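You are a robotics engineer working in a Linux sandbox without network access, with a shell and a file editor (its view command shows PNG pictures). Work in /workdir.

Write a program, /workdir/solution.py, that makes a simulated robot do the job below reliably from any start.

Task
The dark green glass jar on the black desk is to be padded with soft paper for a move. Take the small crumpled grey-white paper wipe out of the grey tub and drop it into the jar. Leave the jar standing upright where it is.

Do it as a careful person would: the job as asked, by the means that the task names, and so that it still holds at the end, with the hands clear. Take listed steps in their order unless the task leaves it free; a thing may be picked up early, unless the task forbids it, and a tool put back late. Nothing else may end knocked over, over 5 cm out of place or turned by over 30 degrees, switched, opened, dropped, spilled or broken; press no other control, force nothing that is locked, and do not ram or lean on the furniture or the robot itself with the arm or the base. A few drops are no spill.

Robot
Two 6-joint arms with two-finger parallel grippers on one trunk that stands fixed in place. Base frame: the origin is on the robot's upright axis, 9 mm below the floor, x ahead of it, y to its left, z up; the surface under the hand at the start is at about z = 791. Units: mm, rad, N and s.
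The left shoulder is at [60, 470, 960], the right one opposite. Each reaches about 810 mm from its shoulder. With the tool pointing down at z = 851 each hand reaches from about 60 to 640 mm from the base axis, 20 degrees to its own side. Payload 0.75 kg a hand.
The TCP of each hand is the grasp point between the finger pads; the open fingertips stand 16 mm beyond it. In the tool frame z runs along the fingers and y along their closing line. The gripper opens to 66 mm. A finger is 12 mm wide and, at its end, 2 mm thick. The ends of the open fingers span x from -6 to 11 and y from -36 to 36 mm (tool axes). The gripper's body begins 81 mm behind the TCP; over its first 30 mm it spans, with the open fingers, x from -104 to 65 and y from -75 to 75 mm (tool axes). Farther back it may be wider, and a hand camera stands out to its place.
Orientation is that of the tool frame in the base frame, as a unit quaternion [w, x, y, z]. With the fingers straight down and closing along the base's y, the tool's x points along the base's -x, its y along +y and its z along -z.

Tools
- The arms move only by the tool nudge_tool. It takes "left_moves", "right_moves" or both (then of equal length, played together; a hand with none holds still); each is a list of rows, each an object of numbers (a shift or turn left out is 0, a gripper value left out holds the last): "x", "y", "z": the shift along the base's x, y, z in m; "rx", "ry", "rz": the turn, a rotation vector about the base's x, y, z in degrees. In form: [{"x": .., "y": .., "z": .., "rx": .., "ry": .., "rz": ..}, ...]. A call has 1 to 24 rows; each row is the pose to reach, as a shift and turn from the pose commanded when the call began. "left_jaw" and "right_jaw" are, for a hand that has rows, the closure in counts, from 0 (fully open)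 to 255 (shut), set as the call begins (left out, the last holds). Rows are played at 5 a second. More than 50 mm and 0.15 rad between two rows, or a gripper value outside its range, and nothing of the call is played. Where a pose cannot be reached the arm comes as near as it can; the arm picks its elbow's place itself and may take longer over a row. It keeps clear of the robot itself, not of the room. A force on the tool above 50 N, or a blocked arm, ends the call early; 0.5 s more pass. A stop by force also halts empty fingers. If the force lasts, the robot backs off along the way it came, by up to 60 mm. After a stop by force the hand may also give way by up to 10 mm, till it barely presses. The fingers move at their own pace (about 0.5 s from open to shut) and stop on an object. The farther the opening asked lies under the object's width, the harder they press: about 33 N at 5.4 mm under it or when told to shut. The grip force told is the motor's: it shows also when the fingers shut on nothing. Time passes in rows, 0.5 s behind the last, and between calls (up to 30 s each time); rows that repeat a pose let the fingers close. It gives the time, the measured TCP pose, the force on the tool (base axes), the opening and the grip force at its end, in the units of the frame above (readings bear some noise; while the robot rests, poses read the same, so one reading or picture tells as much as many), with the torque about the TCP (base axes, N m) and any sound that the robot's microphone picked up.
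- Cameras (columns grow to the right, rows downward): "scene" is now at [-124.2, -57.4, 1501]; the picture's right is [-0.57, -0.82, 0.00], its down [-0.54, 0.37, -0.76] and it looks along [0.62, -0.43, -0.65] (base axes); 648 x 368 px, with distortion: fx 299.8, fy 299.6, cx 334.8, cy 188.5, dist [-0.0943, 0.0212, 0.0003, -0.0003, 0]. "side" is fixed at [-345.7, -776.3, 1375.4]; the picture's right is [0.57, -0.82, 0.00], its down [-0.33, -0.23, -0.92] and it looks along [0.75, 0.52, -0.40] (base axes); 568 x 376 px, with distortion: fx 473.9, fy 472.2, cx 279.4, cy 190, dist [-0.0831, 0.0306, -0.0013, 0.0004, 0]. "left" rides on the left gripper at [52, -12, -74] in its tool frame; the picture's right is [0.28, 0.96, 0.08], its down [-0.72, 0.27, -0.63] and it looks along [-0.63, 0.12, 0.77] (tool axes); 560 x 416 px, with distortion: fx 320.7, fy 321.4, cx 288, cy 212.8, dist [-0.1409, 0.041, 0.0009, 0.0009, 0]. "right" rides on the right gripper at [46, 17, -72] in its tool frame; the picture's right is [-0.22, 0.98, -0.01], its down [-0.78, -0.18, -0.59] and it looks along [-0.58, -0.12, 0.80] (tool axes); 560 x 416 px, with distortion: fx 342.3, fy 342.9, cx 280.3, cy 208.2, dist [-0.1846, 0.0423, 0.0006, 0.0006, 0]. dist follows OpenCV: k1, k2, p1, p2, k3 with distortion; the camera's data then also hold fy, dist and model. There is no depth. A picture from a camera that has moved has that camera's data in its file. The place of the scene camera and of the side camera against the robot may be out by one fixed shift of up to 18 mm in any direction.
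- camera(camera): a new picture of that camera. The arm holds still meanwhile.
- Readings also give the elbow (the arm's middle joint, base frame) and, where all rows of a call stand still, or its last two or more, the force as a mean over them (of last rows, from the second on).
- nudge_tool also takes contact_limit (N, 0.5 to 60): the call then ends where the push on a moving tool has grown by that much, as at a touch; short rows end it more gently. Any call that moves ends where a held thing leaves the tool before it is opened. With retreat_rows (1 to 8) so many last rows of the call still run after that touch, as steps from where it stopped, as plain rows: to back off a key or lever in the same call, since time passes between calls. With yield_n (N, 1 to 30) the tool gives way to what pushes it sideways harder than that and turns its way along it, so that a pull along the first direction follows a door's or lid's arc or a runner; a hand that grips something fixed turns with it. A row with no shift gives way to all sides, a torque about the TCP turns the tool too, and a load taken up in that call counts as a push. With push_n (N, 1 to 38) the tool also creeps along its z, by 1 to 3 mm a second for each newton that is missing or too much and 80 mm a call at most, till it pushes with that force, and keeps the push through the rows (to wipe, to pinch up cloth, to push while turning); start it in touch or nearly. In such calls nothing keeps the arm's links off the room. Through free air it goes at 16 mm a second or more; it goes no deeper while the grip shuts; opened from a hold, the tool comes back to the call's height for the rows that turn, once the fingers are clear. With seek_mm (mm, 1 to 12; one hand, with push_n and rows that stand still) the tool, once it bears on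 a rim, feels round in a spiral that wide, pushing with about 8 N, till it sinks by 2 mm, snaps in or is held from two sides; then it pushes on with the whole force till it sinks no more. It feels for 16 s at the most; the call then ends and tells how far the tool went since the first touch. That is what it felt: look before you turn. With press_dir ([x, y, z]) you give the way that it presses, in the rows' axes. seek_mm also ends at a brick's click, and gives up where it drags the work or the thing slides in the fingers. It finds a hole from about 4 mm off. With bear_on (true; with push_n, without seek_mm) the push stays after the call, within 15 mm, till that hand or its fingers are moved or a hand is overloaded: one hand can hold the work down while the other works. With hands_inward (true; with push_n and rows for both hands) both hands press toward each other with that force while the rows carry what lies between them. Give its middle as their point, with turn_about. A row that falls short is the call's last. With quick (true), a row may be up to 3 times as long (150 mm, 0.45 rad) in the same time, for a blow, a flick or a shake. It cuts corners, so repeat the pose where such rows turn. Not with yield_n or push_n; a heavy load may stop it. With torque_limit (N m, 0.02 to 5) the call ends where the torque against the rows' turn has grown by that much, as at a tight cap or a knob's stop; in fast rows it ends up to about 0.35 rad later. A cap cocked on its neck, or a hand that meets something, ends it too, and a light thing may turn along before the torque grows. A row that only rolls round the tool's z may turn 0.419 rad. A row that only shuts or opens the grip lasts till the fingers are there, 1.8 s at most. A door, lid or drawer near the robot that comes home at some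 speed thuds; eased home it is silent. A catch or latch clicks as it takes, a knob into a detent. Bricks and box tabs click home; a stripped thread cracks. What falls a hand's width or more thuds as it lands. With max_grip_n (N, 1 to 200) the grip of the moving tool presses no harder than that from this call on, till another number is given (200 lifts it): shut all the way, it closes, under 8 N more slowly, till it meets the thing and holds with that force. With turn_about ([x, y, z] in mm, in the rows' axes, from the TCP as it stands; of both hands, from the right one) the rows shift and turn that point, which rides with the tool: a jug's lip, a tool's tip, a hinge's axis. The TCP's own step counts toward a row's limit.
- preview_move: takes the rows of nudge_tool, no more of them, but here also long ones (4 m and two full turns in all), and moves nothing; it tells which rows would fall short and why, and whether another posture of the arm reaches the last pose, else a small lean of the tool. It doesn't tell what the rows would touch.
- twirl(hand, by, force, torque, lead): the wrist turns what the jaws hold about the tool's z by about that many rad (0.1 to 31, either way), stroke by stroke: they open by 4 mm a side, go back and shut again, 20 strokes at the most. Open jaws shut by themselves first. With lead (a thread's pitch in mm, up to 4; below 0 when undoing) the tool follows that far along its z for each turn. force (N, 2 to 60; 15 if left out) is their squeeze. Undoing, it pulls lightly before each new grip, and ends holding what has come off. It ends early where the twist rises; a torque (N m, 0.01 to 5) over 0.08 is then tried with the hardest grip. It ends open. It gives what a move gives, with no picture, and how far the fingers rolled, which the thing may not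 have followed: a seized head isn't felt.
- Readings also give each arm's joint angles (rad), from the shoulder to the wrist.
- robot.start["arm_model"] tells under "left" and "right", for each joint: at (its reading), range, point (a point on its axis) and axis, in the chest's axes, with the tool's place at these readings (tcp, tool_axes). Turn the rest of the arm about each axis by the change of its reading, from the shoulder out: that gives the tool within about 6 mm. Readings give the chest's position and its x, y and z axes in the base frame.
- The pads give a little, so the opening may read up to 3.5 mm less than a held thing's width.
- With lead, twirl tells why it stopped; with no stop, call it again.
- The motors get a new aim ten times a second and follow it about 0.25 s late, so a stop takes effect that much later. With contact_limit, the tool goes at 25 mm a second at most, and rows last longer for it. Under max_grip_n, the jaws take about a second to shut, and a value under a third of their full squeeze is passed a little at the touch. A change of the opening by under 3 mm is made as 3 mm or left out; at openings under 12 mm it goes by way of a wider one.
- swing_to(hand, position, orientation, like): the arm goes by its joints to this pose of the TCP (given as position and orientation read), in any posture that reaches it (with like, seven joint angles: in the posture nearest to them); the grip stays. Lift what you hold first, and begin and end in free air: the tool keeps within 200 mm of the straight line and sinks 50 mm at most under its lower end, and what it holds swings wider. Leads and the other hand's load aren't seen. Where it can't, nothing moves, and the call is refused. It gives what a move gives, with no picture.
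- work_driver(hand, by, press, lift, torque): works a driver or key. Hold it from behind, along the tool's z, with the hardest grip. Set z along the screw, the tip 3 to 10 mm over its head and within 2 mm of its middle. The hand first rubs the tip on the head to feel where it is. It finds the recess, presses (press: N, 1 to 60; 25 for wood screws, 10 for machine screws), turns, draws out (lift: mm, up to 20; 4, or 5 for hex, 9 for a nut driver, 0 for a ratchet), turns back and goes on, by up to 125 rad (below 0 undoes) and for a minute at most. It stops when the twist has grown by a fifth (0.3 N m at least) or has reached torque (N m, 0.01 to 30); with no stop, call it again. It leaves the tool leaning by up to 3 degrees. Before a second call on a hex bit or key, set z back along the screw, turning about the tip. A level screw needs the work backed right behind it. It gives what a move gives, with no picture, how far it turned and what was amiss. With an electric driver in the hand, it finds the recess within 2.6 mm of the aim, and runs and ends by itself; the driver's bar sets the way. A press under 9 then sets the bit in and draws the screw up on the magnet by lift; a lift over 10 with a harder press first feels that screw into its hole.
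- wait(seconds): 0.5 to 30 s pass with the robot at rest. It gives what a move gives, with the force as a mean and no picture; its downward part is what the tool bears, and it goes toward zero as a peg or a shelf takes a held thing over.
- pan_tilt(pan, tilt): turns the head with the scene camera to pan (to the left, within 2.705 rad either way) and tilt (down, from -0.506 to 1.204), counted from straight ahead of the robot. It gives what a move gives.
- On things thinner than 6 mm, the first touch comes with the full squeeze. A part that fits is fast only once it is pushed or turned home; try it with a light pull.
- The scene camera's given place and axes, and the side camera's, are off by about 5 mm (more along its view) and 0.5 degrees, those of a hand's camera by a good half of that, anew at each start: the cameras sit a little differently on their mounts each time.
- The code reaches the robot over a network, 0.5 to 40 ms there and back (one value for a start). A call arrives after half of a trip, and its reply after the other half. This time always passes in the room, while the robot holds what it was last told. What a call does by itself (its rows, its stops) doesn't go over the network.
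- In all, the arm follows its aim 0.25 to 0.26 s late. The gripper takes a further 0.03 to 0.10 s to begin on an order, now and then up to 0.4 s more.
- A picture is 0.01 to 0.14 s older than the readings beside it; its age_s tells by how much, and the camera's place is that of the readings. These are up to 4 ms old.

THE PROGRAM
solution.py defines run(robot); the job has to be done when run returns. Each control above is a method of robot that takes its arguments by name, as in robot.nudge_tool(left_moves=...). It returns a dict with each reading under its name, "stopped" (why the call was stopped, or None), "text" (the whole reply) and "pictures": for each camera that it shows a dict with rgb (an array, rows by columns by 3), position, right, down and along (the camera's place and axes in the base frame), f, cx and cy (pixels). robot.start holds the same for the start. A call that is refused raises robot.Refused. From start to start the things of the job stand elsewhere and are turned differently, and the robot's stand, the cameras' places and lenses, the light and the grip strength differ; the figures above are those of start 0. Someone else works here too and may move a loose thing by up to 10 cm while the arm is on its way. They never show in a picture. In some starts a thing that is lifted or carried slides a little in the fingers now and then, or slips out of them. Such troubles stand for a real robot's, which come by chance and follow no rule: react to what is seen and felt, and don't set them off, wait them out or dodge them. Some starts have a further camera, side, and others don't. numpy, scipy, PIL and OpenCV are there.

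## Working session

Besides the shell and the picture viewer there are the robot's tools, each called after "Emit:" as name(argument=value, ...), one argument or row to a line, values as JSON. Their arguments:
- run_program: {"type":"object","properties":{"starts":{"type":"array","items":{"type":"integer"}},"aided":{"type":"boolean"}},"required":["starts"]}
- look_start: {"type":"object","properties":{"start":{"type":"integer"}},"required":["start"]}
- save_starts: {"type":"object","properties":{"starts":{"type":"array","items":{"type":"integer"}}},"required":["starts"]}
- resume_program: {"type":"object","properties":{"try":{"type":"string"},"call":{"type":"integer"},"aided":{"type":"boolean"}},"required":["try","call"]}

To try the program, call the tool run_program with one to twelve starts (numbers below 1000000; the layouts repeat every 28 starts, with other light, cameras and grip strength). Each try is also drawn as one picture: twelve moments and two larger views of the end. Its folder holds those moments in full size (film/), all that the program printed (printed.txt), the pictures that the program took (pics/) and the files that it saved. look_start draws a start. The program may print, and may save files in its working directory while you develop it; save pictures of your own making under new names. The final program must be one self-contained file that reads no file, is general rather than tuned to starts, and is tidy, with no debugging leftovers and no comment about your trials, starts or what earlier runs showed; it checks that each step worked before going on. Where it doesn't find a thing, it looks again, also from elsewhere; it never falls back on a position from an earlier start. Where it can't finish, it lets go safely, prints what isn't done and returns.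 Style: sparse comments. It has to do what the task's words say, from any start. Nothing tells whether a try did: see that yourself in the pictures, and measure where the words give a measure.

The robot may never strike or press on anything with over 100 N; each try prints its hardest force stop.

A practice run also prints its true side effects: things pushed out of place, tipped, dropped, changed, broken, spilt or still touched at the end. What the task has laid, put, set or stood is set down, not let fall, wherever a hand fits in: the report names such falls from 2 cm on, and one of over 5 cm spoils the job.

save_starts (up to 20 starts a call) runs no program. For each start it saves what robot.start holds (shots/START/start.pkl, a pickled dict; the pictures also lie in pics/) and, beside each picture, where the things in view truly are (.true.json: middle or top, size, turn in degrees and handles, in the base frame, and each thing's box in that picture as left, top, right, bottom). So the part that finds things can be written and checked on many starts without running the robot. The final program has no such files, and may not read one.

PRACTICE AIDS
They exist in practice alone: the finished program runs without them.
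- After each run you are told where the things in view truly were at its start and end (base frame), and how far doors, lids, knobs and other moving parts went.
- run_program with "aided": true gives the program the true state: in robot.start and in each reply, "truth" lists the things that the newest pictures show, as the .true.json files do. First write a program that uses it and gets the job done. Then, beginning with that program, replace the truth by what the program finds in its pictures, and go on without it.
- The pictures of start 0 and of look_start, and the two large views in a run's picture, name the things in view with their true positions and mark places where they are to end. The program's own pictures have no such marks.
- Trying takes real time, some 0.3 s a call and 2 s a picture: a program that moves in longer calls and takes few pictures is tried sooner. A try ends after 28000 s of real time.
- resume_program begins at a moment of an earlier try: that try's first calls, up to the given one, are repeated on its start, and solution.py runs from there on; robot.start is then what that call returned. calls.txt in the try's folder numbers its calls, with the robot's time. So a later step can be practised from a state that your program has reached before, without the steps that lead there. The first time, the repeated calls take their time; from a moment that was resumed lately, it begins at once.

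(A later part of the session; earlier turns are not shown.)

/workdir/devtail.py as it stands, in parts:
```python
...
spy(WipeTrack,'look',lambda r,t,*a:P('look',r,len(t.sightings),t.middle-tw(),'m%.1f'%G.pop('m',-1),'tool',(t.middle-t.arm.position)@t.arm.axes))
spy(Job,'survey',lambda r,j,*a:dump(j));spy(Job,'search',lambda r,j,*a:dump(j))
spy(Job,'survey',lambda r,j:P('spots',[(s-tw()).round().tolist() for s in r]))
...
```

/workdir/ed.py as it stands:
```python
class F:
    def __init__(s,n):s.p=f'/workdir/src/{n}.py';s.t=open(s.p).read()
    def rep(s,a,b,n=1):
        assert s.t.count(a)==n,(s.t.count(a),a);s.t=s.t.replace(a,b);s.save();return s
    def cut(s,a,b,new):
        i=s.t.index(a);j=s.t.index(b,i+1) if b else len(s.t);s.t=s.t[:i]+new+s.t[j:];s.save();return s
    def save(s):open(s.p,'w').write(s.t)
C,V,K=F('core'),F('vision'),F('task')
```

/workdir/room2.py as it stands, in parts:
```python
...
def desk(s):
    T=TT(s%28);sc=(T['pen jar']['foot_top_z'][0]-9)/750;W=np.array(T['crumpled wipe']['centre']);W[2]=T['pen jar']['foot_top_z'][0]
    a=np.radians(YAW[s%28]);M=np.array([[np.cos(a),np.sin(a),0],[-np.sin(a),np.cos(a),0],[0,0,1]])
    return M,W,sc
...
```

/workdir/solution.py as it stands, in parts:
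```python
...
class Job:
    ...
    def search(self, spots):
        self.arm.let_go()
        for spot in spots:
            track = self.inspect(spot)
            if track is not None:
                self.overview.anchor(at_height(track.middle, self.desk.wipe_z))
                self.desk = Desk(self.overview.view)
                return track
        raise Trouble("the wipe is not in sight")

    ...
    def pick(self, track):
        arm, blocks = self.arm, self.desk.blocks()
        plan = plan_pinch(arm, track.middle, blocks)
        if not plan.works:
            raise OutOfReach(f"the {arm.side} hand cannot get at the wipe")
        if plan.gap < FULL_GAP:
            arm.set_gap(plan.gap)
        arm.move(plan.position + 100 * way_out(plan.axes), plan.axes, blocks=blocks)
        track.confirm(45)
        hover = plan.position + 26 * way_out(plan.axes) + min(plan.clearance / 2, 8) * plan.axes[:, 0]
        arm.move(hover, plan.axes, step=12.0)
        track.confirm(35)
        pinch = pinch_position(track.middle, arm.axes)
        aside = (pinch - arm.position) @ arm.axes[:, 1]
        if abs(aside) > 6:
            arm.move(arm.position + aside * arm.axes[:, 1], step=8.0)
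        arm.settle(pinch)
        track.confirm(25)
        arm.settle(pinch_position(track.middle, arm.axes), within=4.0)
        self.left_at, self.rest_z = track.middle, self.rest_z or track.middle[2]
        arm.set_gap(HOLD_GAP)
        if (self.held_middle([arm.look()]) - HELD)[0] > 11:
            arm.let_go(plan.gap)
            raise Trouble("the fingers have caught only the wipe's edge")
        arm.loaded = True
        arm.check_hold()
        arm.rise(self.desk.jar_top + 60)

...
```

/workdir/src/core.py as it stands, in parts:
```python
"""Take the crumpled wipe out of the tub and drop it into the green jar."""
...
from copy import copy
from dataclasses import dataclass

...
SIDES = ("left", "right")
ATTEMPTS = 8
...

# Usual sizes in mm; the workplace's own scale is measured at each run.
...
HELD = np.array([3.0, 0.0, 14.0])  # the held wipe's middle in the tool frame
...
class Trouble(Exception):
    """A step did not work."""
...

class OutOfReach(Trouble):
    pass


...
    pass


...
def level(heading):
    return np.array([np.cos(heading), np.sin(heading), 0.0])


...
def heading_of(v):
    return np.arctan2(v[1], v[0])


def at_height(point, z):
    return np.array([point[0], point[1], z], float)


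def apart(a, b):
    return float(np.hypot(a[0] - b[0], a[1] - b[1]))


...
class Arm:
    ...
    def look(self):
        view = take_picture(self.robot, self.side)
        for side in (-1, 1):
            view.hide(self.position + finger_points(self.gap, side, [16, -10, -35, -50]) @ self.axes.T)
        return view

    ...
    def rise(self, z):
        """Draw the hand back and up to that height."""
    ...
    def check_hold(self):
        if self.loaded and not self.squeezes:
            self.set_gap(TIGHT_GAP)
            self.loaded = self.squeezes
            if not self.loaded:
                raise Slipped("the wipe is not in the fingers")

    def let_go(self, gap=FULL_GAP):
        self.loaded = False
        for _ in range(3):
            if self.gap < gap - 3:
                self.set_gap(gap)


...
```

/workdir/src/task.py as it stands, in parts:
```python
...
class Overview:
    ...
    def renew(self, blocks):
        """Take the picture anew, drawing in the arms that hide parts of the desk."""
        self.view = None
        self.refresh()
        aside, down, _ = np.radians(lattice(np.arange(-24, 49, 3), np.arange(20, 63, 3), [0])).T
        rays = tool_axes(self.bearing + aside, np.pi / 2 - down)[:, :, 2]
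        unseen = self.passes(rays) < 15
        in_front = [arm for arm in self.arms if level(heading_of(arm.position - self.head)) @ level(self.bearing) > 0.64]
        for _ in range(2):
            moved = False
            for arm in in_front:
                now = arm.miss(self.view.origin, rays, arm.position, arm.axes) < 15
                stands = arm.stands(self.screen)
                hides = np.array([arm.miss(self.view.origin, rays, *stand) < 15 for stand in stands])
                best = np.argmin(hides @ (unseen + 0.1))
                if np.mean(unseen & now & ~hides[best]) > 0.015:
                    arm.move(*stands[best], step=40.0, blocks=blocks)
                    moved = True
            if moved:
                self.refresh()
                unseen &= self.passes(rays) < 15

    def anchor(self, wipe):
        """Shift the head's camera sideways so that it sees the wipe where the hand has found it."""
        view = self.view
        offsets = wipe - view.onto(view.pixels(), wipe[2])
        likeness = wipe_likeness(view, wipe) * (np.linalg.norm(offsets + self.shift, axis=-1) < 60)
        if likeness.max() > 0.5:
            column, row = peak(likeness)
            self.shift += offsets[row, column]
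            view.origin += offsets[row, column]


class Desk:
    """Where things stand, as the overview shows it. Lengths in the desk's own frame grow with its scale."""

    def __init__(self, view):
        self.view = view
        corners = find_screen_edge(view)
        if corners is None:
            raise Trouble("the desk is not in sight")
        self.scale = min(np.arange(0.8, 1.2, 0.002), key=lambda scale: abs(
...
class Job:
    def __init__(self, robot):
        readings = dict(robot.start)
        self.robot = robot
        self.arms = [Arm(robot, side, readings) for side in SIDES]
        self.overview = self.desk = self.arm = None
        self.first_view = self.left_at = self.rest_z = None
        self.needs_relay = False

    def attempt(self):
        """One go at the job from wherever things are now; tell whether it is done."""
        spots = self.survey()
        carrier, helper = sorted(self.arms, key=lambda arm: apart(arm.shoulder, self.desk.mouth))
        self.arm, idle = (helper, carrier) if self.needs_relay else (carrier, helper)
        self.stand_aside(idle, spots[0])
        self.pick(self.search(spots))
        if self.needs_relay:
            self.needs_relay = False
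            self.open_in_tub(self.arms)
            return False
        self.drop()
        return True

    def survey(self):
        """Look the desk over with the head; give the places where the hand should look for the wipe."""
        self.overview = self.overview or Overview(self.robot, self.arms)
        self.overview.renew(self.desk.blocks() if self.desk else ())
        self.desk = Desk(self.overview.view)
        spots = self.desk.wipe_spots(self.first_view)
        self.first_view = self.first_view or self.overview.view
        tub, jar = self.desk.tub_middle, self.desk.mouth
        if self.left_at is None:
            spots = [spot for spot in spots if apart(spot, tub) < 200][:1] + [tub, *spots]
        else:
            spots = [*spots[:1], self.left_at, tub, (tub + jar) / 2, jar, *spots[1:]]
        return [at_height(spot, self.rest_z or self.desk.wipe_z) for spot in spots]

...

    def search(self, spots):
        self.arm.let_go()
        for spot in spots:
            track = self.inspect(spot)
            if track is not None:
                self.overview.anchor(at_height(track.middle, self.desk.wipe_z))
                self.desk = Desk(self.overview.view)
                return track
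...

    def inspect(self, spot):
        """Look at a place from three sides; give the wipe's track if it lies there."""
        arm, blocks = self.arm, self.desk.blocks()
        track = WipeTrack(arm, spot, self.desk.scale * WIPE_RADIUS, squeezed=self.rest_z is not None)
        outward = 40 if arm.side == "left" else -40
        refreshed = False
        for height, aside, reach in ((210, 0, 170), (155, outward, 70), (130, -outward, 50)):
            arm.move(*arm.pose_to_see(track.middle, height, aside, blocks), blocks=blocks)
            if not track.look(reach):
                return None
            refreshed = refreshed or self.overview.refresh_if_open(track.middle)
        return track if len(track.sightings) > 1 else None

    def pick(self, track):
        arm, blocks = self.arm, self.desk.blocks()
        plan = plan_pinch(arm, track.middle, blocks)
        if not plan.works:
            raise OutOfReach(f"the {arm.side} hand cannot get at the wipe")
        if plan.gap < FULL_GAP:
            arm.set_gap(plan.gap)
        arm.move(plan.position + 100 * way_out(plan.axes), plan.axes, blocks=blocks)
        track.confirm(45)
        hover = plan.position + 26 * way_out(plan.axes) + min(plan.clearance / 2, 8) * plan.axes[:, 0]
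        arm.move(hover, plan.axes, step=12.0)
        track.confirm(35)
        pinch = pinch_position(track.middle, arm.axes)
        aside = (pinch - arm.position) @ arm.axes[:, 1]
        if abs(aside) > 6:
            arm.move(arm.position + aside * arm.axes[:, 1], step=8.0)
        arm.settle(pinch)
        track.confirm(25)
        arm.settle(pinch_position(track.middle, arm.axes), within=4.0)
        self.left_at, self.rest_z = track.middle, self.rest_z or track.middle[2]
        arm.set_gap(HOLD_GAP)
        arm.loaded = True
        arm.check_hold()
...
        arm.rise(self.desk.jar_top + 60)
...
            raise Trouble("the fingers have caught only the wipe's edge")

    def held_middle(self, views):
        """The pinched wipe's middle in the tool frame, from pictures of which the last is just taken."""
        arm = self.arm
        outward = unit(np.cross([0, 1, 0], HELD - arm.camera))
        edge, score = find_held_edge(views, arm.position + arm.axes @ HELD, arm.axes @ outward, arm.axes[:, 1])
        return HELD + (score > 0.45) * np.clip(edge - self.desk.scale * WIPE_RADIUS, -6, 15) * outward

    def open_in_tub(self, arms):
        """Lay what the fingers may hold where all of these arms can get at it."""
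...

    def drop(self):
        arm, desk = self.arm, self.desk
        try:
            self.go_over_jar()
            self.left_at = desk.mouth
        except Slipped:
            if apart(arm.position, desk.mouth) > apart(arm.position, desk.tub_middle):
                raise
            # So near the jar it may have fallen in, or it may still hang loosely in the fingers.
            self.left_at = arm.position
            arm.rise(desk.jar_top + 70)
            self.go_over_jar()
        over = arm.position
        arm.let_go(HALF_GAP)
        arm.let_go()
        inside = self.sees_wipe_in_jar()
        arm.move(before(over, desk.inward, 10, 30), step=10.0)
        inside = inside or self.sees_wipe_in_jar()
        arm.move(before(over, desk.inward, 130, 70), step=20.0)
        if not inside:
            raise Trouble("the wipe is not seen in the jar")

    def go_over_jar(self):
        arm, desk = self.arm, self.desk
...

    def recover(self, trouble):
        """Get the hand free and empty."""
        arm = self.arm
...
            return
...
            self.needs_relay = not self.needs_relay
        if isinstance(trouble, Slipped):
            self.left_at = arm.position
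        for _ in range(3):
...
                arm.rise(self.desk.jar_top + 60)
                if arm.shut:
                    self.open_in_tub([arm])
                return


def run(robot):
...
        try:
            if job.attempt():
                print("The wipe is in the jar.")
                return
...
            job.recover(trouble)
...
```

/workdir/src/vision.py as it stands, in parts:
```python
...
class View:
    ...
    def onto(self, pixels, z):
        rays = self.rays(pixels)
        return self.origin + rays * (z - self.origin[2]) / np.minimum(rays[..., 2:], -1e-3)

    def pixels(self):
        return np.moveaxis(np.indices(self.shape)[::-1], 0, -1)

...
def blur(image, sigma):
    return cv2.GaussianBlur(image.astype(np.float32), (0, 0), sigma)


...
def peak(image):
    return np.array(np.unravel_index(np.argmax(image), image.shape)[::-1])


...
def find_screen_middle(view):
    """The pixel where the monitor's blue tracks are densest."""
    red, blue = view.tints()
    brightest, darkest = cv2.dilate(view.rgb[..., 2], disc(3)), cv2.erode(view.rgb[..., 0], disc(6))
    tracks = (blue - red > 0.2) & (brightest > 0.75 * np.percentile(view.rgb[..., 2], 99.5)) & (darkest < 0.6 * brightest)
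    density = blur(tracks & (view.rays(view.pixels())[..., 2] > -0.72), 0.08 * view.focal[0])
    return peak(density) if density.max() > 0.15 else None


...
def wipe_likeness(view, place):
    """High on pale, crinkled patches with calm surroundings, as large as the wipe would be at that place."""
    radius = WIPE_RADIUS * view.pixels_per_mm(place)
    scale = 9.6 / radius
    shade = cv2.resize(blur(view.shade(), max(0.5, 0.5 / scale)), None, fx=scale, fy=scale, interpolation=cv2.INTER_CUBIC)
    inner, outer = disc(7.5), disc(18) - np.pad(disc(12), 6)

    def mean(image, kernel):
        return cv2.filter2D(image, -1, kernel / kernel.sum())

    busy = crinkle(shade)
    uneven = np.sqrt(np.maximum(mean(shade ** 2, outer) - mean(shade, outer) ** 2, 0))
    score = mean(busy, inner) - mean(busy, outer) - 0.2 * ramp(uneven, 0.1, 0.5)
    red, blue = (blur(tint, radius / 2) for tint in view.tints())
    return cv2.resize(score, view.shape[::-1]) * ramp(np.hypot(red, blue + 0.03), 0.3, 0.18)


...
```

```bash
cd /workdir && cat > e2.py <<'EOF'
from ed import *
C.rep("from copy import copy\n","from contextlib import suppress\nfrom copy import copy\n")
C.rep("ATTEMPTS = 8\n","ATTEMPTS = 8\nSEARCHES = 3\n")
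C.rep('''class OutOfReach(Trouble):
    pass
''','''class OutOfReach(Trouble):
    pass


class Lost(Trouble):
    pass
''')
K.cut("        if (self.held_middle([arm.look()]) - HELD)[0] > 11:","    def held_middle(self, views):",
'''        arm.loaded = True
        arm.check_hold()
        pinched = arm.look()
        arm.rise(self.desk.jar_top + 60)
        if (self.held_middle([pinched, arm.look()]) - HELD)[0] > 11:
            raise Trouble("the fingers have caught only the wipe's edge")

''')
K.cut("    def recover(self, trouble):",None,
'''    def recover(self, trouble):
        """Get the hand free and empty."""
        arm = self.arm
        if arm is None:
            return
        if isinstance(trouble, (OutOfReach, Lost)):
            self.needs_relay = not self.needs_relay
        if isinstance(trouble, Slipped):
            self.left_at = arm.position
        for _ in range(3):
            with suppress(Trouble, self.robot.Refused):
                arm.rise(self.desk.jar_top + 60)
                if arm.shut:
                    self.open_in_tub([arm])
                return


def run(robot):
    job, troubles = Job(robot), []
    while len(troubles) < ATTEMPTS and sum(isinstance(trouble, Lost) for trouble in troubles) < SEARCHES:
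        try:
            if job.attempt():
                print("The wipe is in the jar.")
                return
        except (Trouble, robot.Refused) as trouble:
            troubles.append(trouble)
            job.recover(trouble)
    print(f"Not done: the wipe has not been put into the jar ({troubles[-1]}).")
''')
K.rep('raise Trouble("the wipe is not in sight")','raise Lost("the wipe is not in sight")')
EOF
python e2.py; grep -h "desk z" runs/01[4-7]*/out.txt | awk '{print $1}' | wc -l; for f in runs/01[4-7]*/out.txt; do echo $f $(grep "desk z" $f | sed -n 2p | sed 's/.*jar/jar/; s/glass.*//') $(grep spots $f | head -1 | cut -c1-120); done
```

```text
66
runs/014_start0/out.txt 5 spots [[29.0, -15.0, -0.0], [-5.0, -23.0, -0.0]]
runs/014_start1/out.txt 6 spots [[2.0, -3.0, 1.0], [-12.0, -35.0, 1.0], [-44.0, 300.0, 1.0], [-8.0, -304.0, 1.0]]
runs/014_start10/out.txt 7 spots [[-1.0, 8.0, -2.0], [-15.0, -20.0, -2.0], [215.0, 444.0, -2.0], [-12.0, 395.0, -2.0]]
runs/014_start18/out.txt 5 spots [[6.0, 1.0, -6.0], [-14.0, -19.0, -6.0], [-153.0, -167.0, -6.0], [-45.0, 464.0, -6.0]]
runs/014_start25/out.txt 7 spots [[6.0, -4.0, 1.0], [-12.0, -28.0, 1.0]]
runs/014_start3/out.txt 3 spots [[28.0, 11.0, -6.0], [38.0, -27.0, -6.0]]
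runs/014_start5/out.txt 5 spots [[13.0, -5.0, 0.0], [-3.0, -35.0, 0.0], [-122.0, 109.0, 0.0]]
runs/014_start8/out.txt 3 spots [[20.0, -6.0, -7.0], [32.0, -38.0, -7.0], [164.0, 365.0, -7.0], [-378.0, 299.0, -7.0]]
runs/015_start0/out.txt jar [ 24.7 -6.1 -17.1] shift [-18.1 4.7 -18.3] 5 spots [[29.0, -15.0, -0.0], [-5.0, -23.0, -0.0]]
runs/015_start1/out.txt jar [-3.5 8.3 -8.2] shift [-6.2 10.3 -6. ] 6 spots [[-2.0, -5.0, 1.0], [-14.0, -33.0, 1.0], [-44.0, 304.0, 1.0], [245.0, -138.0, 1.0]]
runs/015_start10/out.txt jar [13.4 24.5 -2.6] shift [-1.9 14.1 -3.3] 7 spots [[4.0, 5.0, -2.0], [-14.0, -19.0, -2.0], [-7.0, 293.0, -2.0], [-5.0, -302.0, -2.0]]
runs/015_start18/out.txt jar [ 6.3 -3.7 -5.2] shift [-2.3 -6.2 -0.6] 5 spots [[1.0, 2.0, -6.0], [-15.0, -20.0, -6.0], [-154.0, -166.0, -6.0], [-47.0, -249.0, -6.0]]
runs/015_start25/out.txt jar [ 5.3 -12.5 2.7] shift [ -2.8 -14.1 0.5] 7 spots [[2.0, -2.0, 3.0], [-12.0, -28.0, 3.0], [85.0, 277.0, 3.0]]
runs/015_start8/out.txt jar [20.8 0. -6.4] shift [ 1.5 -3.1 0.5] 3 spots [[19.0, -4.0, -7.0], [33.0, -40.0, -7.0], [-206.0, 250.0, -7.0], [-2.0, 168.0, -7.0]]
runs/016_start20/out.txt jar [19.4 0.4 -1.7] shift [-24.8 -10.7 0. ] 3 spots [[11.0, 513.0, -0.0], [-71.0, 647.0, -0.0], [11.0, 513.0, -0.0], [25.0, 16.0, -0.0]]
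runs/016_start23/out.txt jar [17.9 -1.9 3. ] shift [-1.3 28.8 0. ] 5 spots [[8.0, -17.0, 3.0], [-24.0, -31.0, 3.0], [8.0, -17.0, 3.0], [311.0, 385.0, 3.0]]
runs/016_start3/out.txt jar [-10.4 14.2 -6. ] shift [-26.1 -4.8 0. ] 3 spots [[28.0, 11.0, -6.0], [38.0, -27.0, -6.0], [28.0, 11.0, -6.0]]
runs/016_start5/out.txt jar [ 3.1 -13.4 3.9] shift [-10.5 -10.7 0. ] 5 spots [[7.0, -2.0, 0.0], [-3.0, -34.0, 0.0], [7.0, -2.0, 0.0]]
runs/016_start6/out.txt jar [-2.7 -8. -2.8] shift [-7.7 -9.7 0. ] 6 spots [[4.0, -0.0, -2.0], [-10.0, -26.0, -2.0], [4.0, -0.0, -2.0]]
runs/016_start9/out.txt jar [1. 9.1 0.6] shift [-18.3 -0.9 0. ] 6 spots [[16.0, 2.0, -2.0], [6.0, -24.0, -2.0], [16.0, 2.0, -2.0], [34.0, 308.0, -2.0]]
runs/017_start11/out.txt jar [10.3 11.5 -1.8] shift [-16.1 -7.1 0. ] 7 spots [[18.0, 7.0, -4.0], [3.0, -17.0, -4.0], [18.0, 7.0, -4.0], [219.0, -140.0, -4.0]]
runs/017_start12/out.txt jar [ 0.1 10.4 -12. ] shift [-7.3 -3.9 0. ] 8 spots [[11.0, 5.0, -11.0], [-6.0, -22.0, -11.0], [11.0, 5.0, -11.0], [-104.0, 491.0, -11.0]]
runs/017_start14/out.txt jar [14.2 -4.2 -3.3] shift [ 2.9 -7.6 -0. ] 5 spots [[0.0, 3.0, -3.0], [-8.0, -29.0, -3.0], [0.0, 3.0, -3.0]]
runs/017_start20/out.txt jar [ 8.2 7.4 -1.7] shift [-30.6 -5. 0. ] 3 spots [[26.0, 2.0, -0.0], [5.0, -24.0, -0.0], [26.0, 2.0, -0.0]]
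runs/017_start21/out.txt jar [ 3.1 16.5 -4.2] shift [-14.2 -13.1 0. ] 3 spots [[8.0, 20.0, -5.0], [23.0, -18.0, -5.0], [8.0, 20.0, -5.0], [86.0, 504.0, -5.0]]
```

```bash
cd /workdir && cat > e3.py <<'EOF'
from ed import *
K.cut("        self.pick(self.search(spots))","    def survey(self):",
'''        track = self.search(spots)
        if track is None:
            if self.left_at is None or self.needs_relay or not self.open_over_jar():
                raise Lost("the wipe is not in sight")
            return True
        self.align_desk(track.middle)
        self.pick(track)
        if self.needs_relay:
            self.needs_relay = False
            self.open_in_tub(self.arms)
            return False
        if not self.open_over_jar():
            raise Trouble("the wipe is not seen in the jar")
        return True

''')
K.cut("        if self.left_at is None:\n            spots = [spot for","        return [at_height(spot, self.rest_z",
'''        front = tub - 80 * level(self.desk.inward)
        if self.left_at is None:
            inside = [spot for spot in spots if apart(spot, tub) < 200]
            spots = [*inside[:1], tub, front, *(spot for spot in spots if apart(spot, tub) >= 200)]
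        else:
            spots = [*spots[:1], self.left_at, tub, (tub + jar) / 2, *spots[1:], front]
''')
K.cut("    def search(self, spots):","    def inspect(self, spot):",
'''    def search(self, spots):
        self.arm.let_go()
        track = self.inspect(spots[0])
        for spot in spots[1:]:
            with suppress(OutOfReach):
                track = track or self.inspect(spot)
        return track

''')
K.rep('''    def pick(self, track):
''','''    def align_desk(self, wipe):
        """Bring what the head has seen in line with the hand; where the two disagree, look the desk over anew."""
        agreed_before, self.agreed = self.agreed, self.overview.anchor(at_height(wipe, self.desk.wipe_z))
        if agreed_before and not self.agreed:
            raise Trouble("things have been moved")
        self.desk = Desk(self.overview.view)

    def pick(self, track):
''')
K.rep("        self.needs_relay = False\n\n    def attempt","        self.needs_relay = False\n        self.agreed = True\n\n    def attempt")
K.cut('''        """Shift the head's camera sideways''',"class Desk:",
'''        """Shift the head's camera sideways to see the wipe where the hand has found it; tell whether it does."""
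        view = self.view
        offsets = wipe - view.onto(view.pixels(), wipe[2])
        likeness = wipe_likeness(view, wipe) * (np.linalg.norm(offsets + self.shift, axis=-1) < 55)
        if likeness.max() < 0.5:
            return False
        column, row = peak(likeness)
        self.shift += offsets[row, column]
        view.origin += offsets[row, column]
        return True


''')
K.rep('''    def drop(self):
''','''    def open_over_jar(self):
        """Drop what the fingers may hold into the jar; tell whether the wipe then lies in it."""
''')
K.rep('''        if not inside:
            raise Trouble("the wipe is not seen in the jar")

    def go_over_jar''','''        return inside

    def go_over_jar''')
K.rep('''        in_front = [arm for arm in self.arms if level(heading_of(arm.position - self.head)) @ level(self.bearing) > 0.64]
''','''        in_front = [arm for arm in self.arms if np.cos(heading_of(arm.position - self.head) - self.bearing) > 0.64]
''')
V.rep('''    tracks = (blue - red > 0.2) & (brightest > 0.75 * np.percentile(view.rgb[..., 2], 99.5)) & (darkest < 0.6 * brightest)
''','''    lit = brightest > 0.75 * np.percentile(view.rgb[..., 2], 99.5)
    tracks = lit & (blue - red > 0.2) & (darkest < 0.6 * brightest)
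''')
V.rep('''    shade = cv2.resize(blur(view.shade(), max(0.5, 0.5 / scale)), None, fx=scale, fy=scale, interpolation=cv2.INTER_CUBIC)
''','''    shade = blur(view.shade(), max(0.5, 0.5 / scale))
    shade = cv2.resize(shade, None, fx=scale, fy=scale, interpolation=cv2.INTER_CUBIC)
''')
EOF
python e3.py && sed -i "s/spy(Job,'search',lambda r,j,\*a:dump(j))/spy(Job,'align_desk',lambda r,j,*a:dump(j))/" devtail.py && python build.py dev && python mock.py 016_start9
```

```text
built 1239
The wipe is in the jar.
```

Emit:
run_program(
  starts=[86,88,91,97,99,100,101,103,106,108,109,110],
  aided=true,
)

```text
start 86: the program ran to its end; ended at 56 s after 40 calls; force stops 0; side effects: none; picture: runs/018_start86/film.png
truly, at the start (base frame, mm): crumpled wipe middle [402.0, -119.0, 775.0]; pen jar middle [600.0, 148.0, 823.0], turned -166.0 degrees; grey parts tub middle [385.0, -149.0, 805.0], turned -85.0 degrees; set list middle [370.0, 231.0, 761.0], its own corners [[210.0, 318.0, 760.0], [243.0, 102.0, 762.0], [531.0, 145.0, 761.0], [498.0, 361.0, 761.0]], 100% lying open; synthesizer high b key middle [357.0, 428.0, 868.0], turned to -0.0 degrees (shut 0.0, open 4.0); synthesizer high a sharp key middle [400.0, 444.0, 878.0], turned to -0.0 degrees (shut 0.0, open 4.0); synthesizer high a key middle [355.0, 452.0, 868.0], turned to -0.0 degrees (shut 0.0, open 4.0); synthesizer high g sharp key middle [398.0, 468.0, 878.0], turned to -0.0 degrees (shut 0.0, open 4.0); synthesizer volume knob middle [475.0, 468.0, 919.0], turned to 0.0 degrees (shut 0.0, open 270.0); synthesizer high g key middle [353.0, 477.0, 868.0], turned to -0.0 degrees (shut 0.0, open 4.0); orange patch cable source plug middle [559.0, 480.0, 1140.0],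 turned -85.0 degrees; synthesizer high f sharp key middle [396.0, 493.0, 878.0], turned to -0.0 degrees (shut 0.0, open 4.0); synthesizer tempo knob middle [529.0, 481.0, 963.0], turned to 0.0 degrees (shut 0.0, open 270.0); modular synth power switch middle [625.0, 426.0, 1137.0], turned to -0.0 degrees (shut 0.0, open 50.0); synthesizer high f key middle [351.0, 502.0, 868.0], turned to -0.0 degrees (shut 0.0, open 4.0); coiled data cable middle [536.0, 78.0, 762.0]
truly, at the end (base frame, mm): crumpled wipe middle [610.0, 151.0, 781.0]; pen jar middle [600.0, 148.0, 823.0], turned -166.0 degrees; coiled data cable middle [536.0, 78.0, 762.0]; drinking glass middle [613.0, 278.0, 824.0], turned -92.0 degrees; set list middle [370.0, 231.0, 761.0], its own corners [[210.0, 318.0, 760.0], [243.0, 102.0, 762.0], [531.0, 145.0, 761.0], [498.0, 361.0, 761.0]], 100% lying open; synthesizer high a sharp key middle [400.0, 444.0, 878.0], turned to -0.0 degrees (shut 0.0, open 4.0); synthesizer high b key middle [357.0, 428.0, 868.0], turned to -0.0 degrees (shut 0.0, open 4.0); synthesizer volume knob middle [475.0, 468.0, 919.0], turned to 0.0 degrees (shut 0.0, open 270.0); synthesizer tempo knob middle [529.0, 481.0, 963.0], turned to 0.0 degrees (shut 0.0, open 270.0); modular synth power switch middle [625.0, 426.0, 1137.0], turned to -0.0 degrees (shut 0.0, open 50.0); synthesizer high g sharp key middle [398.0, 468.0, 878.0], turned to -0.0 degrees (shut 0.0, open 4.0); synthesizer high a key middle [355.0, 452.0, 868.0], turned to -0.0 degrees (shut 0.0, open 4.0); computer mouse middle [367.0, -404.0, 779.0], turned -129.0 degrees; grey parts tub middle [383.0, -146.0, 805.0], turned -85.0 degrees; synthesizer high g key middle [353.0, 477.0, 868.0], turned to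 -0.0 degrees (shut 0.0, open 4.0); synthesizer high f sharp key middle [396.0, 493.0, 878.0], turned to -0.0 degrees (shut 0.0, open 4.0)
truly, parts that move: synthesizer high b key turns from 0 (shut) to 4 (open) degrees: -0 at the start, -0 to -0 on the way, -0 at the end; synthesizer high a sharp key turns from 0 (shut) to 4 (open) degrees: -0 at the start, -0 to -0 on the way, -0 at the end; synthesizer high a key turns from 0 (shut) to 4 (open) degrees: -0 at the start, -0 to -0 on the way, -0 at the end; synthesizer high g sharp key turns from 0 (shut) to 4 (open) degrees: -0 at the start, -0 to -0 on the way, -0 at the end; synthesizer volume knob turns from 0 (shut) to 270 (open) degrees: 0 at the start, 0 to 0 on the way, 0 at the end; synthesizer high g key turns from 0 (shut) to 4 (open) degrees: -0 at the start, -0 to -0 on the way, -0 at the end; synthesizer high f sharp key turns from 0 (shut) to 4 (open) degrees: -0 at the start, -0 to -0 on the way, -0 at the end; synthesizer tempo knob turns from 0 (shut) to 270 (open) degrees: 0 at the start, 0 to 0 on the way, 0 at the end
The wipe is in the jar.

start 88: the program ran to its end; ended at 47 s after 40 calls; force stops 0; side effects: none; picture: runs/018_start88/film.png
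truly, at the start (base frame, mm): crumpled wipe middle [705.0, 221.0, 807.0]; pen jar middle [632.0, 596.0, 856.0], turned -46.0 degrees; synthesizer high b key middle [324.0, 637.0, 903.0], turned to -0.0 degrees (shut 0.0, open 4.0); synthesizer high a key middle [307.0, 655.0, 903.0], turned to -0.0 degrees (shut 0.0, open 4.0); synthesizer high a sharp key middle [350.0, 677.0, 913.0], turned to -0.0 degrees (shut 0.0, open 4.0); synthesizer high g key middle [290.0, 674.0, 903.0], turned to -0.0 degrees (shut 0.0, open 4.0); synthesizer high g sharp key middle [333.0, 696.0, 913.0], turned to -0.0 degrees (shut 0.0, open 4.0); synthesizer power switch middle [448.0, 751.0, 997.0], turned to -0.0 degrees (shut 0.0, open 50.0); synthesizer volume knob middle [395.0, 744.0, 955.0], turned to 0.0 degrees (shut 0.0, open 270.0); synthesizer high f key middle [273.0, 693.0, 903.0], turned to -0.0 degrees (shut 0.0, open 4.0); synthesizer high f sharp key middle [315.0, 715.0, 913.0], turned to -0.0 degrees (shut 0.0, open 4.0); set list middle [459.0, 486.0, 792.0], its own corners [[274.0, 455.0, 792.0], [437.0, 300.0, 794.0], [644.0, 517.0, 792.0], [481.0, 672.0, 792.0]], 100% lying open; synthesizer high e key middle [256.0, 712.0, 903.0], turned to -0.0 degrees (shut 0.0, open 4.0); orange patch cable source plug middle [456.0, 807.0, 1182.0], turned -48.0 degrees; synthesizer tempo knob middle [431.0, 789.0, 1000.0], turned to 0.0 degrees (shut 0.0, open 270.0); synthesizer high d sharp key middle [281.0, 752.0, 913.0], turned to -0.0 degrees (shut 0.0, open 4.0)
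truly, at the end (base frame, mm): crumpled wipe middle [636.0, 602.0, 816.0]; pen jar middle [632.0, 596.0, 856.0], turned -46.0 degrees; set list middle [459.0, 486.0, 792.0], its own corners [[274.0, 455.0, 792.0], [437.0, 300.0, 794.0], [644.0, 517.0, 792.0], [481.0, 672.0, 792.0]], 100% lying open; synthesizer high a sharp key middle [350.0, 677.0, 913.0], turned to -0.0 degrees (shut 0.0, open 4.0); synthesizer high b key middle [324.0, 637.0, 903.0], turned to -0.0 degrees (shut 0.0, open 4.0); coiled data cable middle [647.0, 401.0, 794.0]; synthesizer volume knob middle [395.0, 744.0, 955.0], turned to 0.0 degrees (shut 0.0, open 270.0); synthesizer high a key middle [307.0, 655.0, 903.0], turned to -0.0 degrees (shut 0.0, open 4.0); synthesizer high g sharp key middle [333.0, 696.0, 913.0], turned to -0.0 degrees (shut 0.0, open 4.0); synthesizer tempo knob middle [431.0, 789.0, 1000.0], turned to 0.0 degrees (shut 0.0, open 270.0); synthesizer high g key middle [290.0, 674.0, 903.0], turned to -0.0 degrees (shut 0.0, open 4.0); synthesizer high f sharp key middle [315.0, 715.0, 913.0], turned to -0.0 degrees (shut 0.0, open 4.0); drinking glass middle [659.0, 765.0, 864.0], turned -29.0 degrees; synthesizer high f key middle [273.0, 693.0, 903.0], turned to -0.0 degrees (shut 0.0, open 4.0); orange patch cable source plug middle [456.0, 807.0, 1182.0], turned -48.0 degrees; synthesizer release knob middle [350.0, 793.0, 955.0], turned to 0.0 degrees (shut 0.0, open 270.0)
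truly, parts that move: synthesizer high b key turns from 0 (shut) to 4 (open) degrees: -0 at the start, -0 to -0 on the way, -0 at the end; synthesizer high a key turns from 0 (shut) to 4 (open) degrees: -0 at the start, -0 to -0 on the way, -0 at the end; synthesizer high a sharp key turns from 0 (shut) to 4 (open) degrees: -0 at the start, -0 to -0 on the way, -0 at the end; synthesizer high g key turns from 0 (shut) to 4 (open) degrees: -0 at the start, -0 to -0 on the way, -0 at the end; synthesizer high g sharp key turns from 0 (shut) to 4 (open) degrees: -0 at the start, -0 to -0 on the way, -0 at the end; synthesizer power switch turns from 0 (shut) to 50 (open) degrees: -0 at the start, -0 to -0 on the way, -0 at the end; synthesizer volume knob turns from 0 (shut) to 270 (open) degrees: 0 at the start, 0 to 0 on the way, 0 at the end; synthesizer high f key turns from 0 (shut) to 4 (open) degrees: -0 at the start, -0 to -0 on the way, -0 at the end
The wipe is in the jar.

start 91: the program ran to its end; ended at 59 s after 43 calls; force stops 0; side effects: none; picture: runs/018_start91/film.png
truly, at the start (base frame, mm): crumpled wipe middle [376.0, -35.0, 701.0]; pen jar middle [571.0, 211.0, 742.0], turned 165.0 degrees; synthesizer power switch middle [509.0, 466.0, 865.0], turned to -0.0 degrees (shut 0.0, open 50.0); grey parts tub middle [360.0, -61.0, 729.0], turned -87.0 degrees; orange patch cable source plug middle [545.0, 500.0, 1028.0], turned -88.0 degrees; synthesizer tempo knob middle [518.0, 501.0, 868.0], turned to 0.0 degrees (shut 0.0, open 270.0); synthesizer volume knob middle [469.0, 492.0, 828.0], turned to 0.0 degrees (shut 0.0, open 270.0); synthesizer high a sharp key middle [401.0, 473.0, 791.0], turned to -0.0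 degrees (shut 0.0, open 4.0); synthesizer high b key middle [361.0, 460.0, 782.0], turned to -0.0 degrees (shut 0.0, open 4.0); synthesizer high g sharp key middle [400.0, 495.0, 791.0], turned to -0.0 degrees (shut 0.0, open 4.0); drinking glass middle [569.0, 338.0, 743.0], turned -87.0 degrees; synthesizer high a key middle [360.0, 482.0, 782.0], turned to -0.0 degrees (shut 0.0, open 4.0); set list middle [365.0, 283.0, 686.0], its own corners [[224.0, 367.0, 685.0], [245.0, 171.0, 687.0], [506.0, 198.0, 685.0], [485.0, 394.0, 685.0]], 100% lying open; computer mouse middle [396.0, -259.0, 704.0], turned -76.0 degrees; synthesizer spread knob middle [517.0, 545.0, 868.0], turned to 270.0 degrees (shut 0.0, open 270.0); synthesizer high f sharp key middle [399.0, 517.0, 791.0], turned to -0.0 degrees (shut 0.0, open 4.0)
truly, at the end (base frame, mm): crumpled wipe middle [571.0, 204.0, 703.0]; pen jar middle [571.0, 211.0, 742.0], turned 165.0 degrees; set list middle [365.0, 283.0, 686.0], its own corners [[224.0, 367.0, 685.0], [245.0, 171.0, 687.0], [506.0, 198.0, 685.0], [485.0, 394.0, 685.0]], 100% lying open; coiled data cable middle [492.0, 121.0, 687.0]; drinking glass middle [569.0, 338.0, 743.0], turned -87.0 degrees; travel flask middle [384.0, -748.0, 1023.0], turned -88.0 degrees; synthesizer high a sharp key middle [401.0, 473.0, 791.0], turned to -0.0 degrees (shut 0.0, open 4.0); synthesizer high b key middle [361.0, 460.0, 782.0], turned to -0.0 degrees (shut 0.0, open 4.0); synthesizer volume knob middle [469.0, 492.0, 828.0], turned to 0.0 degrees (shut 0.0, open 270.0); synthesizer tempo knob middle [518.0, 501.0, 868.0], turned to 0.0 degrees (shut 0.0, open 270.0); synthesizer high a key middle [360.0, 482.0, 782.0], turned to -0.0 degrees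 (shut 0.0, open 4.0); synthesizer high g sharp key middle [400.0, 495.0, 791.0], turned to -0.0 degrees (shut 0.0, open 4.0); synthesizer high g key middle [359.0, 505.0, 782.0], turned to -0.0 degrees (shut 0.0, open 4.0); synthesizer high f sharp key middle [399.0, 517.0, 791.0], turned to -0.0 degrees (shut 0.0, open 4.0); grey parts tub middle [360.0, -61.0, 729.0], turned -87.0 degrees; synthesizer high f key middle [358.0, 527.0, 782.0], turned to -0.0 degrees (shut 0.0, open 4.0)
truly, parts that move: synthesizer power switch turns from 0 (shut) to 50 (open) degrees: -0 at the start, -0 to -0 on the way, -0 at the end; synthesizer tempo knob turns from 0 (shut) to 270 (open) degrees: 0 at the start, 0 to 0 on the way, 0 at the end; synthesizer volume knob turns from 0 (shut) to 270 (open) degrees: 0 at the start, 0 to 0 on the way, 0 at the end; synthesizer high a sharp key turns from 0 (shut) to 4 (open) degrees: -0 at the start, -0 to -0 on the way, -0 at the end; synthesizer high b key turns from 0 (shut) to 4 (open) degrees: -0 at the start, -0 to -0 on the way, -0 at the end; synthesizer high g sharp key turns from 0 (shut) to 4 (open) degrees: -0 at the start, -0 to -0 on the way, -0 at the end; synthesizer high a key turns from 0 (shut) to 4 (open) degrees: -0 at the start, -0 to -0 on the way, -0 at the end; synthesizer spread knob turns from 0 (shut) to 270 (open) degrees: 270 at the start, 270 to 270 on the way, 270 at the end
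The wipe is in the jar.

start 97: the program ran to its end; ended at 49 s after 44 calls; force stops 0; side effects: none; picture: runs/018_start97/film.png
truly, at the start (base frame, mm): crumpled wipe middle [648.0, 193.0, 810.0]; pen jar middle [623.0, 597.0, 859.0], turned 108.0 degrees; synthesizer high b key middle [294.0, 631.0, 906.0], turned to -0.0 degrees (shut 0.0, open 4.0); synthesizer high a key middle [278.0, 650.0, 906.0], turned to -0.0 degrees (shut 0.0, open 4.0); set list middle [419.0, 471.0, 795.0], its own corners [[233.0, 452.0, 795.0], [385.0, 287.0, 797.0], [605.0, 491.0, 795.0], [453.0, 656.0, 795.0]], 100% lying open; synthesizer high a sharp key middle [322.0, 669.0, 916.0], turned to -0.0 degrees (shut 0.0, open 4.0); synthesizer high g key middle [262.0, 670.0, 906.0], turned to -0.0 degrees (shut 0.0, open 4.0); synthesizer high g sharp key middle [306.0, 689.0, 916.0], turned to -0.0 degrees (shut 0.0, open 4.0); synthesizer high f key middle [246.0, 690.0, 906.0], turned to -0.0 degrees (shut 0.0, open 4.0); synthesizer high f sharp key middle [290.0, 709.0, 916.0], turned to -0.0 degrees (shut 0.0, open 4.0); synthesizer high e key middle [230.0, 710.0, 906.0], turned to -0.0 degrees (shut 0.0, open 4.0); synthesizer volume knob middle [371.0, 733.0, 958.0], turned to 0.0 degrees (shut 0.0, open 270.0); synthesizer high d key middle [214.0, 730.0, 906.0], turned to -0.0 degrees (shut 0.0, open 4.0); synthesizer high d sharp key middle [258.0, 749.0, 916.0], turned to -0.0 degrees (shut 0.0, open 4.0)
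truly, at the end (base frame, mm): crumpled wipe middle [617.0, 593.0, 819.0]; pen jar middle [623.0, 597.0, 859.0], turned 108.0 degrees; set list middle [419.0, 471.0, 795.0], its own corners [[233.0, 452.0, 795.0], [385.0, 287.0, 797.0], [605.0, 491.0, 795.0], [453.0, 656.0, 795.0]], 100% lying open; coiled data cable middle [652.0, 453.0, 797.0]; synthesizer volume knob middle [371.0, 733.0, 958.0], turned to 0.0 degrees (shut 0.0, open 270.0); synthesizer high a sharp key middle [322.0, 669.0, 916.0], turned to -0.0 degrees (shut 0.0, open 4.0); synthesizer high b key middle [294.0, 631.0, 906.0], turned to -0.0 degrees (shut 0.0, open 4.0); synthesizer tempo knob middle [410.0, 776.0, 1003.0], turned to 0.0 degrees (shut 0.0, open 270.0); synthesizer high g sharp key middle [306.0, 689.0, 916.0], turned to -0.0 degrees (shut 0.0, open 4.0); synthesizer high a key middle [278.0, 650.0, 906.0], turned to -0.0 degrees (shut 0.0, open 4.0); drinking glass middle [663.0, 729.0, 862.0], turned -15.0 degrees; synthesizer high f sharp key middle [290.0, 709.0, 916.0], turned to -0.0 degrees (shut 0.0, open 4.0); synthesizer high g key middle [262.0, 670.0, 906.0], turned to -0.0 degrees (shut 0.0, open 4.0); orange patch cable source plug middle [436.0, 792.0, 1185.0], turned -51.0 degrees; synthesizer spread knob middle [378.0, 815.0, 1003.0], turned to 270.0 degrees (shut 0.0, open 270.0); synthesizer release knob middle [329.0, 785.0, 958.0], turned to 0.0 degrees (shut 0.0, open 270.0)
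truly, parts that move: synthesizer high b key turns from 0 (shut) to 4 (open) degrees: -0 at the start, -0 to -0 on the way, -0 at the end; synthesizer high a key turns from 0 (shut) to 4 (open) degrees: -0 at the start, -0 to -0 on the way, -0 at the end; synthesizer high a sharp key turns from 0 (shut) to 4 (open) degrees: -0 at the start, -0 to -0 on the way, -0 at the end; synthesizer high g key turns from 0 (shut) to 4 (open) degrees: -0 at the start, -0 to -0 on the way, -0 at the end; synthesizer high g sharp key turns from 0 (shut) to 4 (open) degrees: -0 at the start, -0 to -0 on the way, -0 at the end; synthesizer high f key turns from 0 (shut) to 4 (open) degrees: -0 at the start, -0 to -0 on the way, -0 at the end; synthesizer high f sharp key turns from 0 (shut) to 4 (open) degrees: -0 at the start, -0 to -0 on the way, -0 at the end; synthesizer high e key turns from 0 (shut) to 4 (open) degrees: -0 at the start, -0 to -0 on the way, -0 at the end
21 MOVED crumpled wipe [648.0, 193.0, 810.0] [653.0, 190.0, 810.0]
21 MOVED grey parts tub [651.0, 157.0, 842.0] [656.0, 154.0, 842.0]
24 MOVED grey parts tub [657.0, 154.0, 842.0] [648.0, 137.0, 842.0]
The wipe is in the jar.

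start 99: the program ran to its end; ended at 49 s after 39 calls; force stops 0; side effects: none; picture: runs/018_start99/film.png
truly, at the start (base frame, mm): crumpled wipe middle [564.0, 38.0, 790.0]; pen jar middle [767.0, 273.0, 838.0], turned -170.0 degrees; grey parts tub middle [547.0, 7.0, 820.0], turned -85.0 degrees
truly, at the end (base frame, mm): crumpled wipe middle [758.0, 264.0, 799.0]; pen jar middle [767.0, 273.0, 838.0], turned -170.0 degrees; coiled data cable middle [680.0, 217.0, 777.0]; set list middle [527.0, 391.0, 775.0], its own corners [[364.0, 476.0, 774.0], [400.0, 258.0, 777.0], [690.0, 306.0, 775.0], [655.0, 524.0, 775.0]], 100% lying open; drinking glass middle [829.0, 436.0, 840.0], turned -43.0 degrees; grey parts tub middle [547.0, 7.0, 820.0], turned -85.0 degrees; synthesizer high b key middle [511.0, 589.0, 884.0], turned to -0.0 degrees (shut 0.0, open 4.0); synthesizer high a sharp key middle [555.0, 606.0, 894.0], turned to -0.0 degrees (shut 0.0, open 4.0); synthesizer volume knob middle [630.0, 632.0, 935.0], turned to 0.0 degrees (shut 0.0, open 270.0); book middle [342.0, -428.0, 741.0], turned 4.0 degrees; synthesizer tempo knob middle [685.0, 645.0, 979.0], turned to 0.0 degrees (shut 0.0, open 270.0); synthesizer high a key middle [509.0, 614.0, 884.0], turned to -0.0 degrees (shut 0.0, open 4.0); synthesizer high g sharp key middle [553.0, 631.0, 894.0], turned to -0.0 degrees (shut 0.0, open 4.0); synthesizer high g key middle [507.0, 639.0, 884.0], turned to -0.0 degrees (shut 0.0, open 4.0); orange patch cable source plug middle [715.0, 645.0, 1158.0], turned -85.0 degrees; synthesizer high f sharp key middle [551.0, 656.0, 894.0], turned to -0.0 degrees (shut 0.0, open 4.0)
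truly, parts that move: synthesizer high b key turns from 0 (shut) to 4 (open) degrees: -0 at the start, -0 to -0 on the way, -0 at the end; synthesizer high a key turns from 0 (shut) to 4 (open) degrees: -0 at the start, -0 to -0 on the way, -0 at the end; synthesizer high g key turns from 0 (shut) to 4 (open) degrees: -0 at the start, -0 to -0 on the way, -0 at the end; synthesizer high f key turns from 0 (shut) to 4 (open) degrees: -0 at the start, -0 to -0 on the way, -0 at the end; synthesizer high e key turns from 0 (shut) to 4 (open) degrees: -0 at the start, -0 to -0 on the way, -0 at the end; synthesizer high a sharp key turns from 0 (shut) to 4 (open) degrees: -0 at the start, -0 to -0 on the way, -0 at the end; synthesizer high g sharp key turns from 0 (shut) to 4 (open) degrees: -0 at the start, -0 to -0 on the way, -0 at the end; synthesizer high d key turns from 0 (shut) to 4 (open) degrees: -0 at the start, -0 to -0 on the way, -0 at the end
The wipe is in the jar.

start 100: the program ran to its end; ended at 96 s after 68 calls; force stops 0; side effects: none; picture: runs/018_start100/film.png
truly, at the start (base frame, mm): crumpled wipe middle [589.0, -4.0, 793.0]; pen jar middle [777.0, 317.0, 841.0], turned -13.0 degrees; travel flask middle [635.0, -803.0, 1157.0], turned -85.0 degrees; book middle [368.0, -464.0, 743.0], turned 8.0 degrees; arm lamp light switch middle [663.0, -685.0, 824.0], turned to -0.0 degrees (shut 0.0, open 50.0); set list middle [554.0, 350.0, 779.0], its own corners [[391.0, 435.0, 778.0], [425.0, 217.0, 780.0], [716.0, 264.0, 778.0], [682.0, 482.0, 778.0]], 100% lying open; laptop enter button middle [707.0, -613.0, 835.0], slid to -0.0 (shut 0.0, open 3.0); synthesizer high b key middle [538.0, 548.0, 887.0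], turned to -0.0 degrees (shut 0.0, open 4.0); book middle [362.0, -461.0, 709.0], turned 5.0 degrees; synthesizer high a key middle [536.0, 573.0, 887.0], turned to -0.0 degrees (shut 0.0, open 4.0); book middle [355.0, -463.0, 676.0], turned 7.0 degrees; synthesizer high a sharp key middle [582.0, 564.0, 897.0], turned to -0.0 degrees (shut 0.0, open 4.0); synthesizer high g key middle [534.0, 598.0, 887.0], turned to -0.0 degrees (shut 0.0, open 4.0)
truly, at the end (base frame, mm): crumpled wipe middle [784.0, 308.0, 804.0]; pen jar middle [777.0, 317.0, 841.0], turned -13.0 degrees; set list middle [554.0, 350.0, 779.0], its own corners [[391.0, 435.0, 778.0], [425.0, 217.0, 780.0], [716.0, 264.0, 778.0], [682.0, 482.0, 778.0]], 100% lying open; coiled data cable middle [706.0, 175.0, 780.0]; synthesizer power switch middle [703.0, 564.0, 979.0], turned to -0.0 degrees (shut 0.0, open 50.0); drinking glass middle [823.0, 406.0, 847.0], turned -41.0 degrees; synthesizer high a sharp key middle [582.0, 564.0, 897.0], turned to -0.0 degrees (shut 0.0, open 4.0); synthesizer high b key middle [538.0, 548.0, 887.0], turned to -0.0 degrees (shut 0.0, open 4.0); synthesizer volume knob middle [657.0, 590.0, 938.0], turned to 0.0 degrees (shut 0.0, open 270.0); travel flask middle [635.0, -803.0, 1157.0], turned -85.0 degrees; synthesizer tempo knob middle [712.0, 603.0, 983.0], turned to 0.0 degrees (shut 0.0, open 270.0); synthesizer high g sharp key middle [580.0, 589.0, 897.0], turned to -0.0 degrees (shut 0.0, open 4.0); synthesizer high a key middle [536.0, 573.0, 887.0], turned to -0.0 degrees (shut 0.0, open 4.0); synthesizer high g key middle [534.0, 598.0, 887.0], turned to -0.0 degrees (shut 0.0, open 4.0); synthesizer high f sharp key middle [578.0, 614.0, 897.0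], turned to -0.0 degrees (shut 0.0, open 4.0); modular synth power switch middle [809.0, 549.0, 1159.0], turned to -0.0 degrees (shut 0.0, open 50.0)
truly, parts that move: arm lamp light switch turns from 0 (shut) to 50 (open) degrees: -0 at the start, -0 to -0 on the way, -0 at the end; laptop enter button slides from 0 (shut) to 3 (open) mm: -0 at the start, -0 to -0 on the way, -0 at the end; synthesizer high b key turns from 0 (shut) to 4 (open) degrees: -0 at the start, -0 to -0 on the way, -0 at the end; synthesizer high a key turns from 0 (shut) to 4 (open) degrees: -0 at the start, -0 to -0 on the way, -0 at the end; synthesizer high a sharp key turns from 0 (shut) to 4 (open) degrees: -0 at the start, -0 to -0 on the way, -0 at the end; synthesizer high g key turns from 0 (shut) to 4 (open) degrees: -0 at the start, -0 to -0 on the way, -0 at the end; synthesizer power switch turns from 0 (shut) to 50 (open) degrees: -0 at the start, -0 to -0 on the way, -0 at the end; synthesizer volume knob turns from 0 (shut) to 270 (open) degrees: 0 at the start, 0 to 0 on the way, 0 at the end
28 TROUBLE Slipped('the wipe is not in the fingers')
The wipe is in the jar.

start 101: the program ran to its end; ended at 51 s after 41 calls; force stops 0; side effects: none; picture: runs/018_start101/film.png
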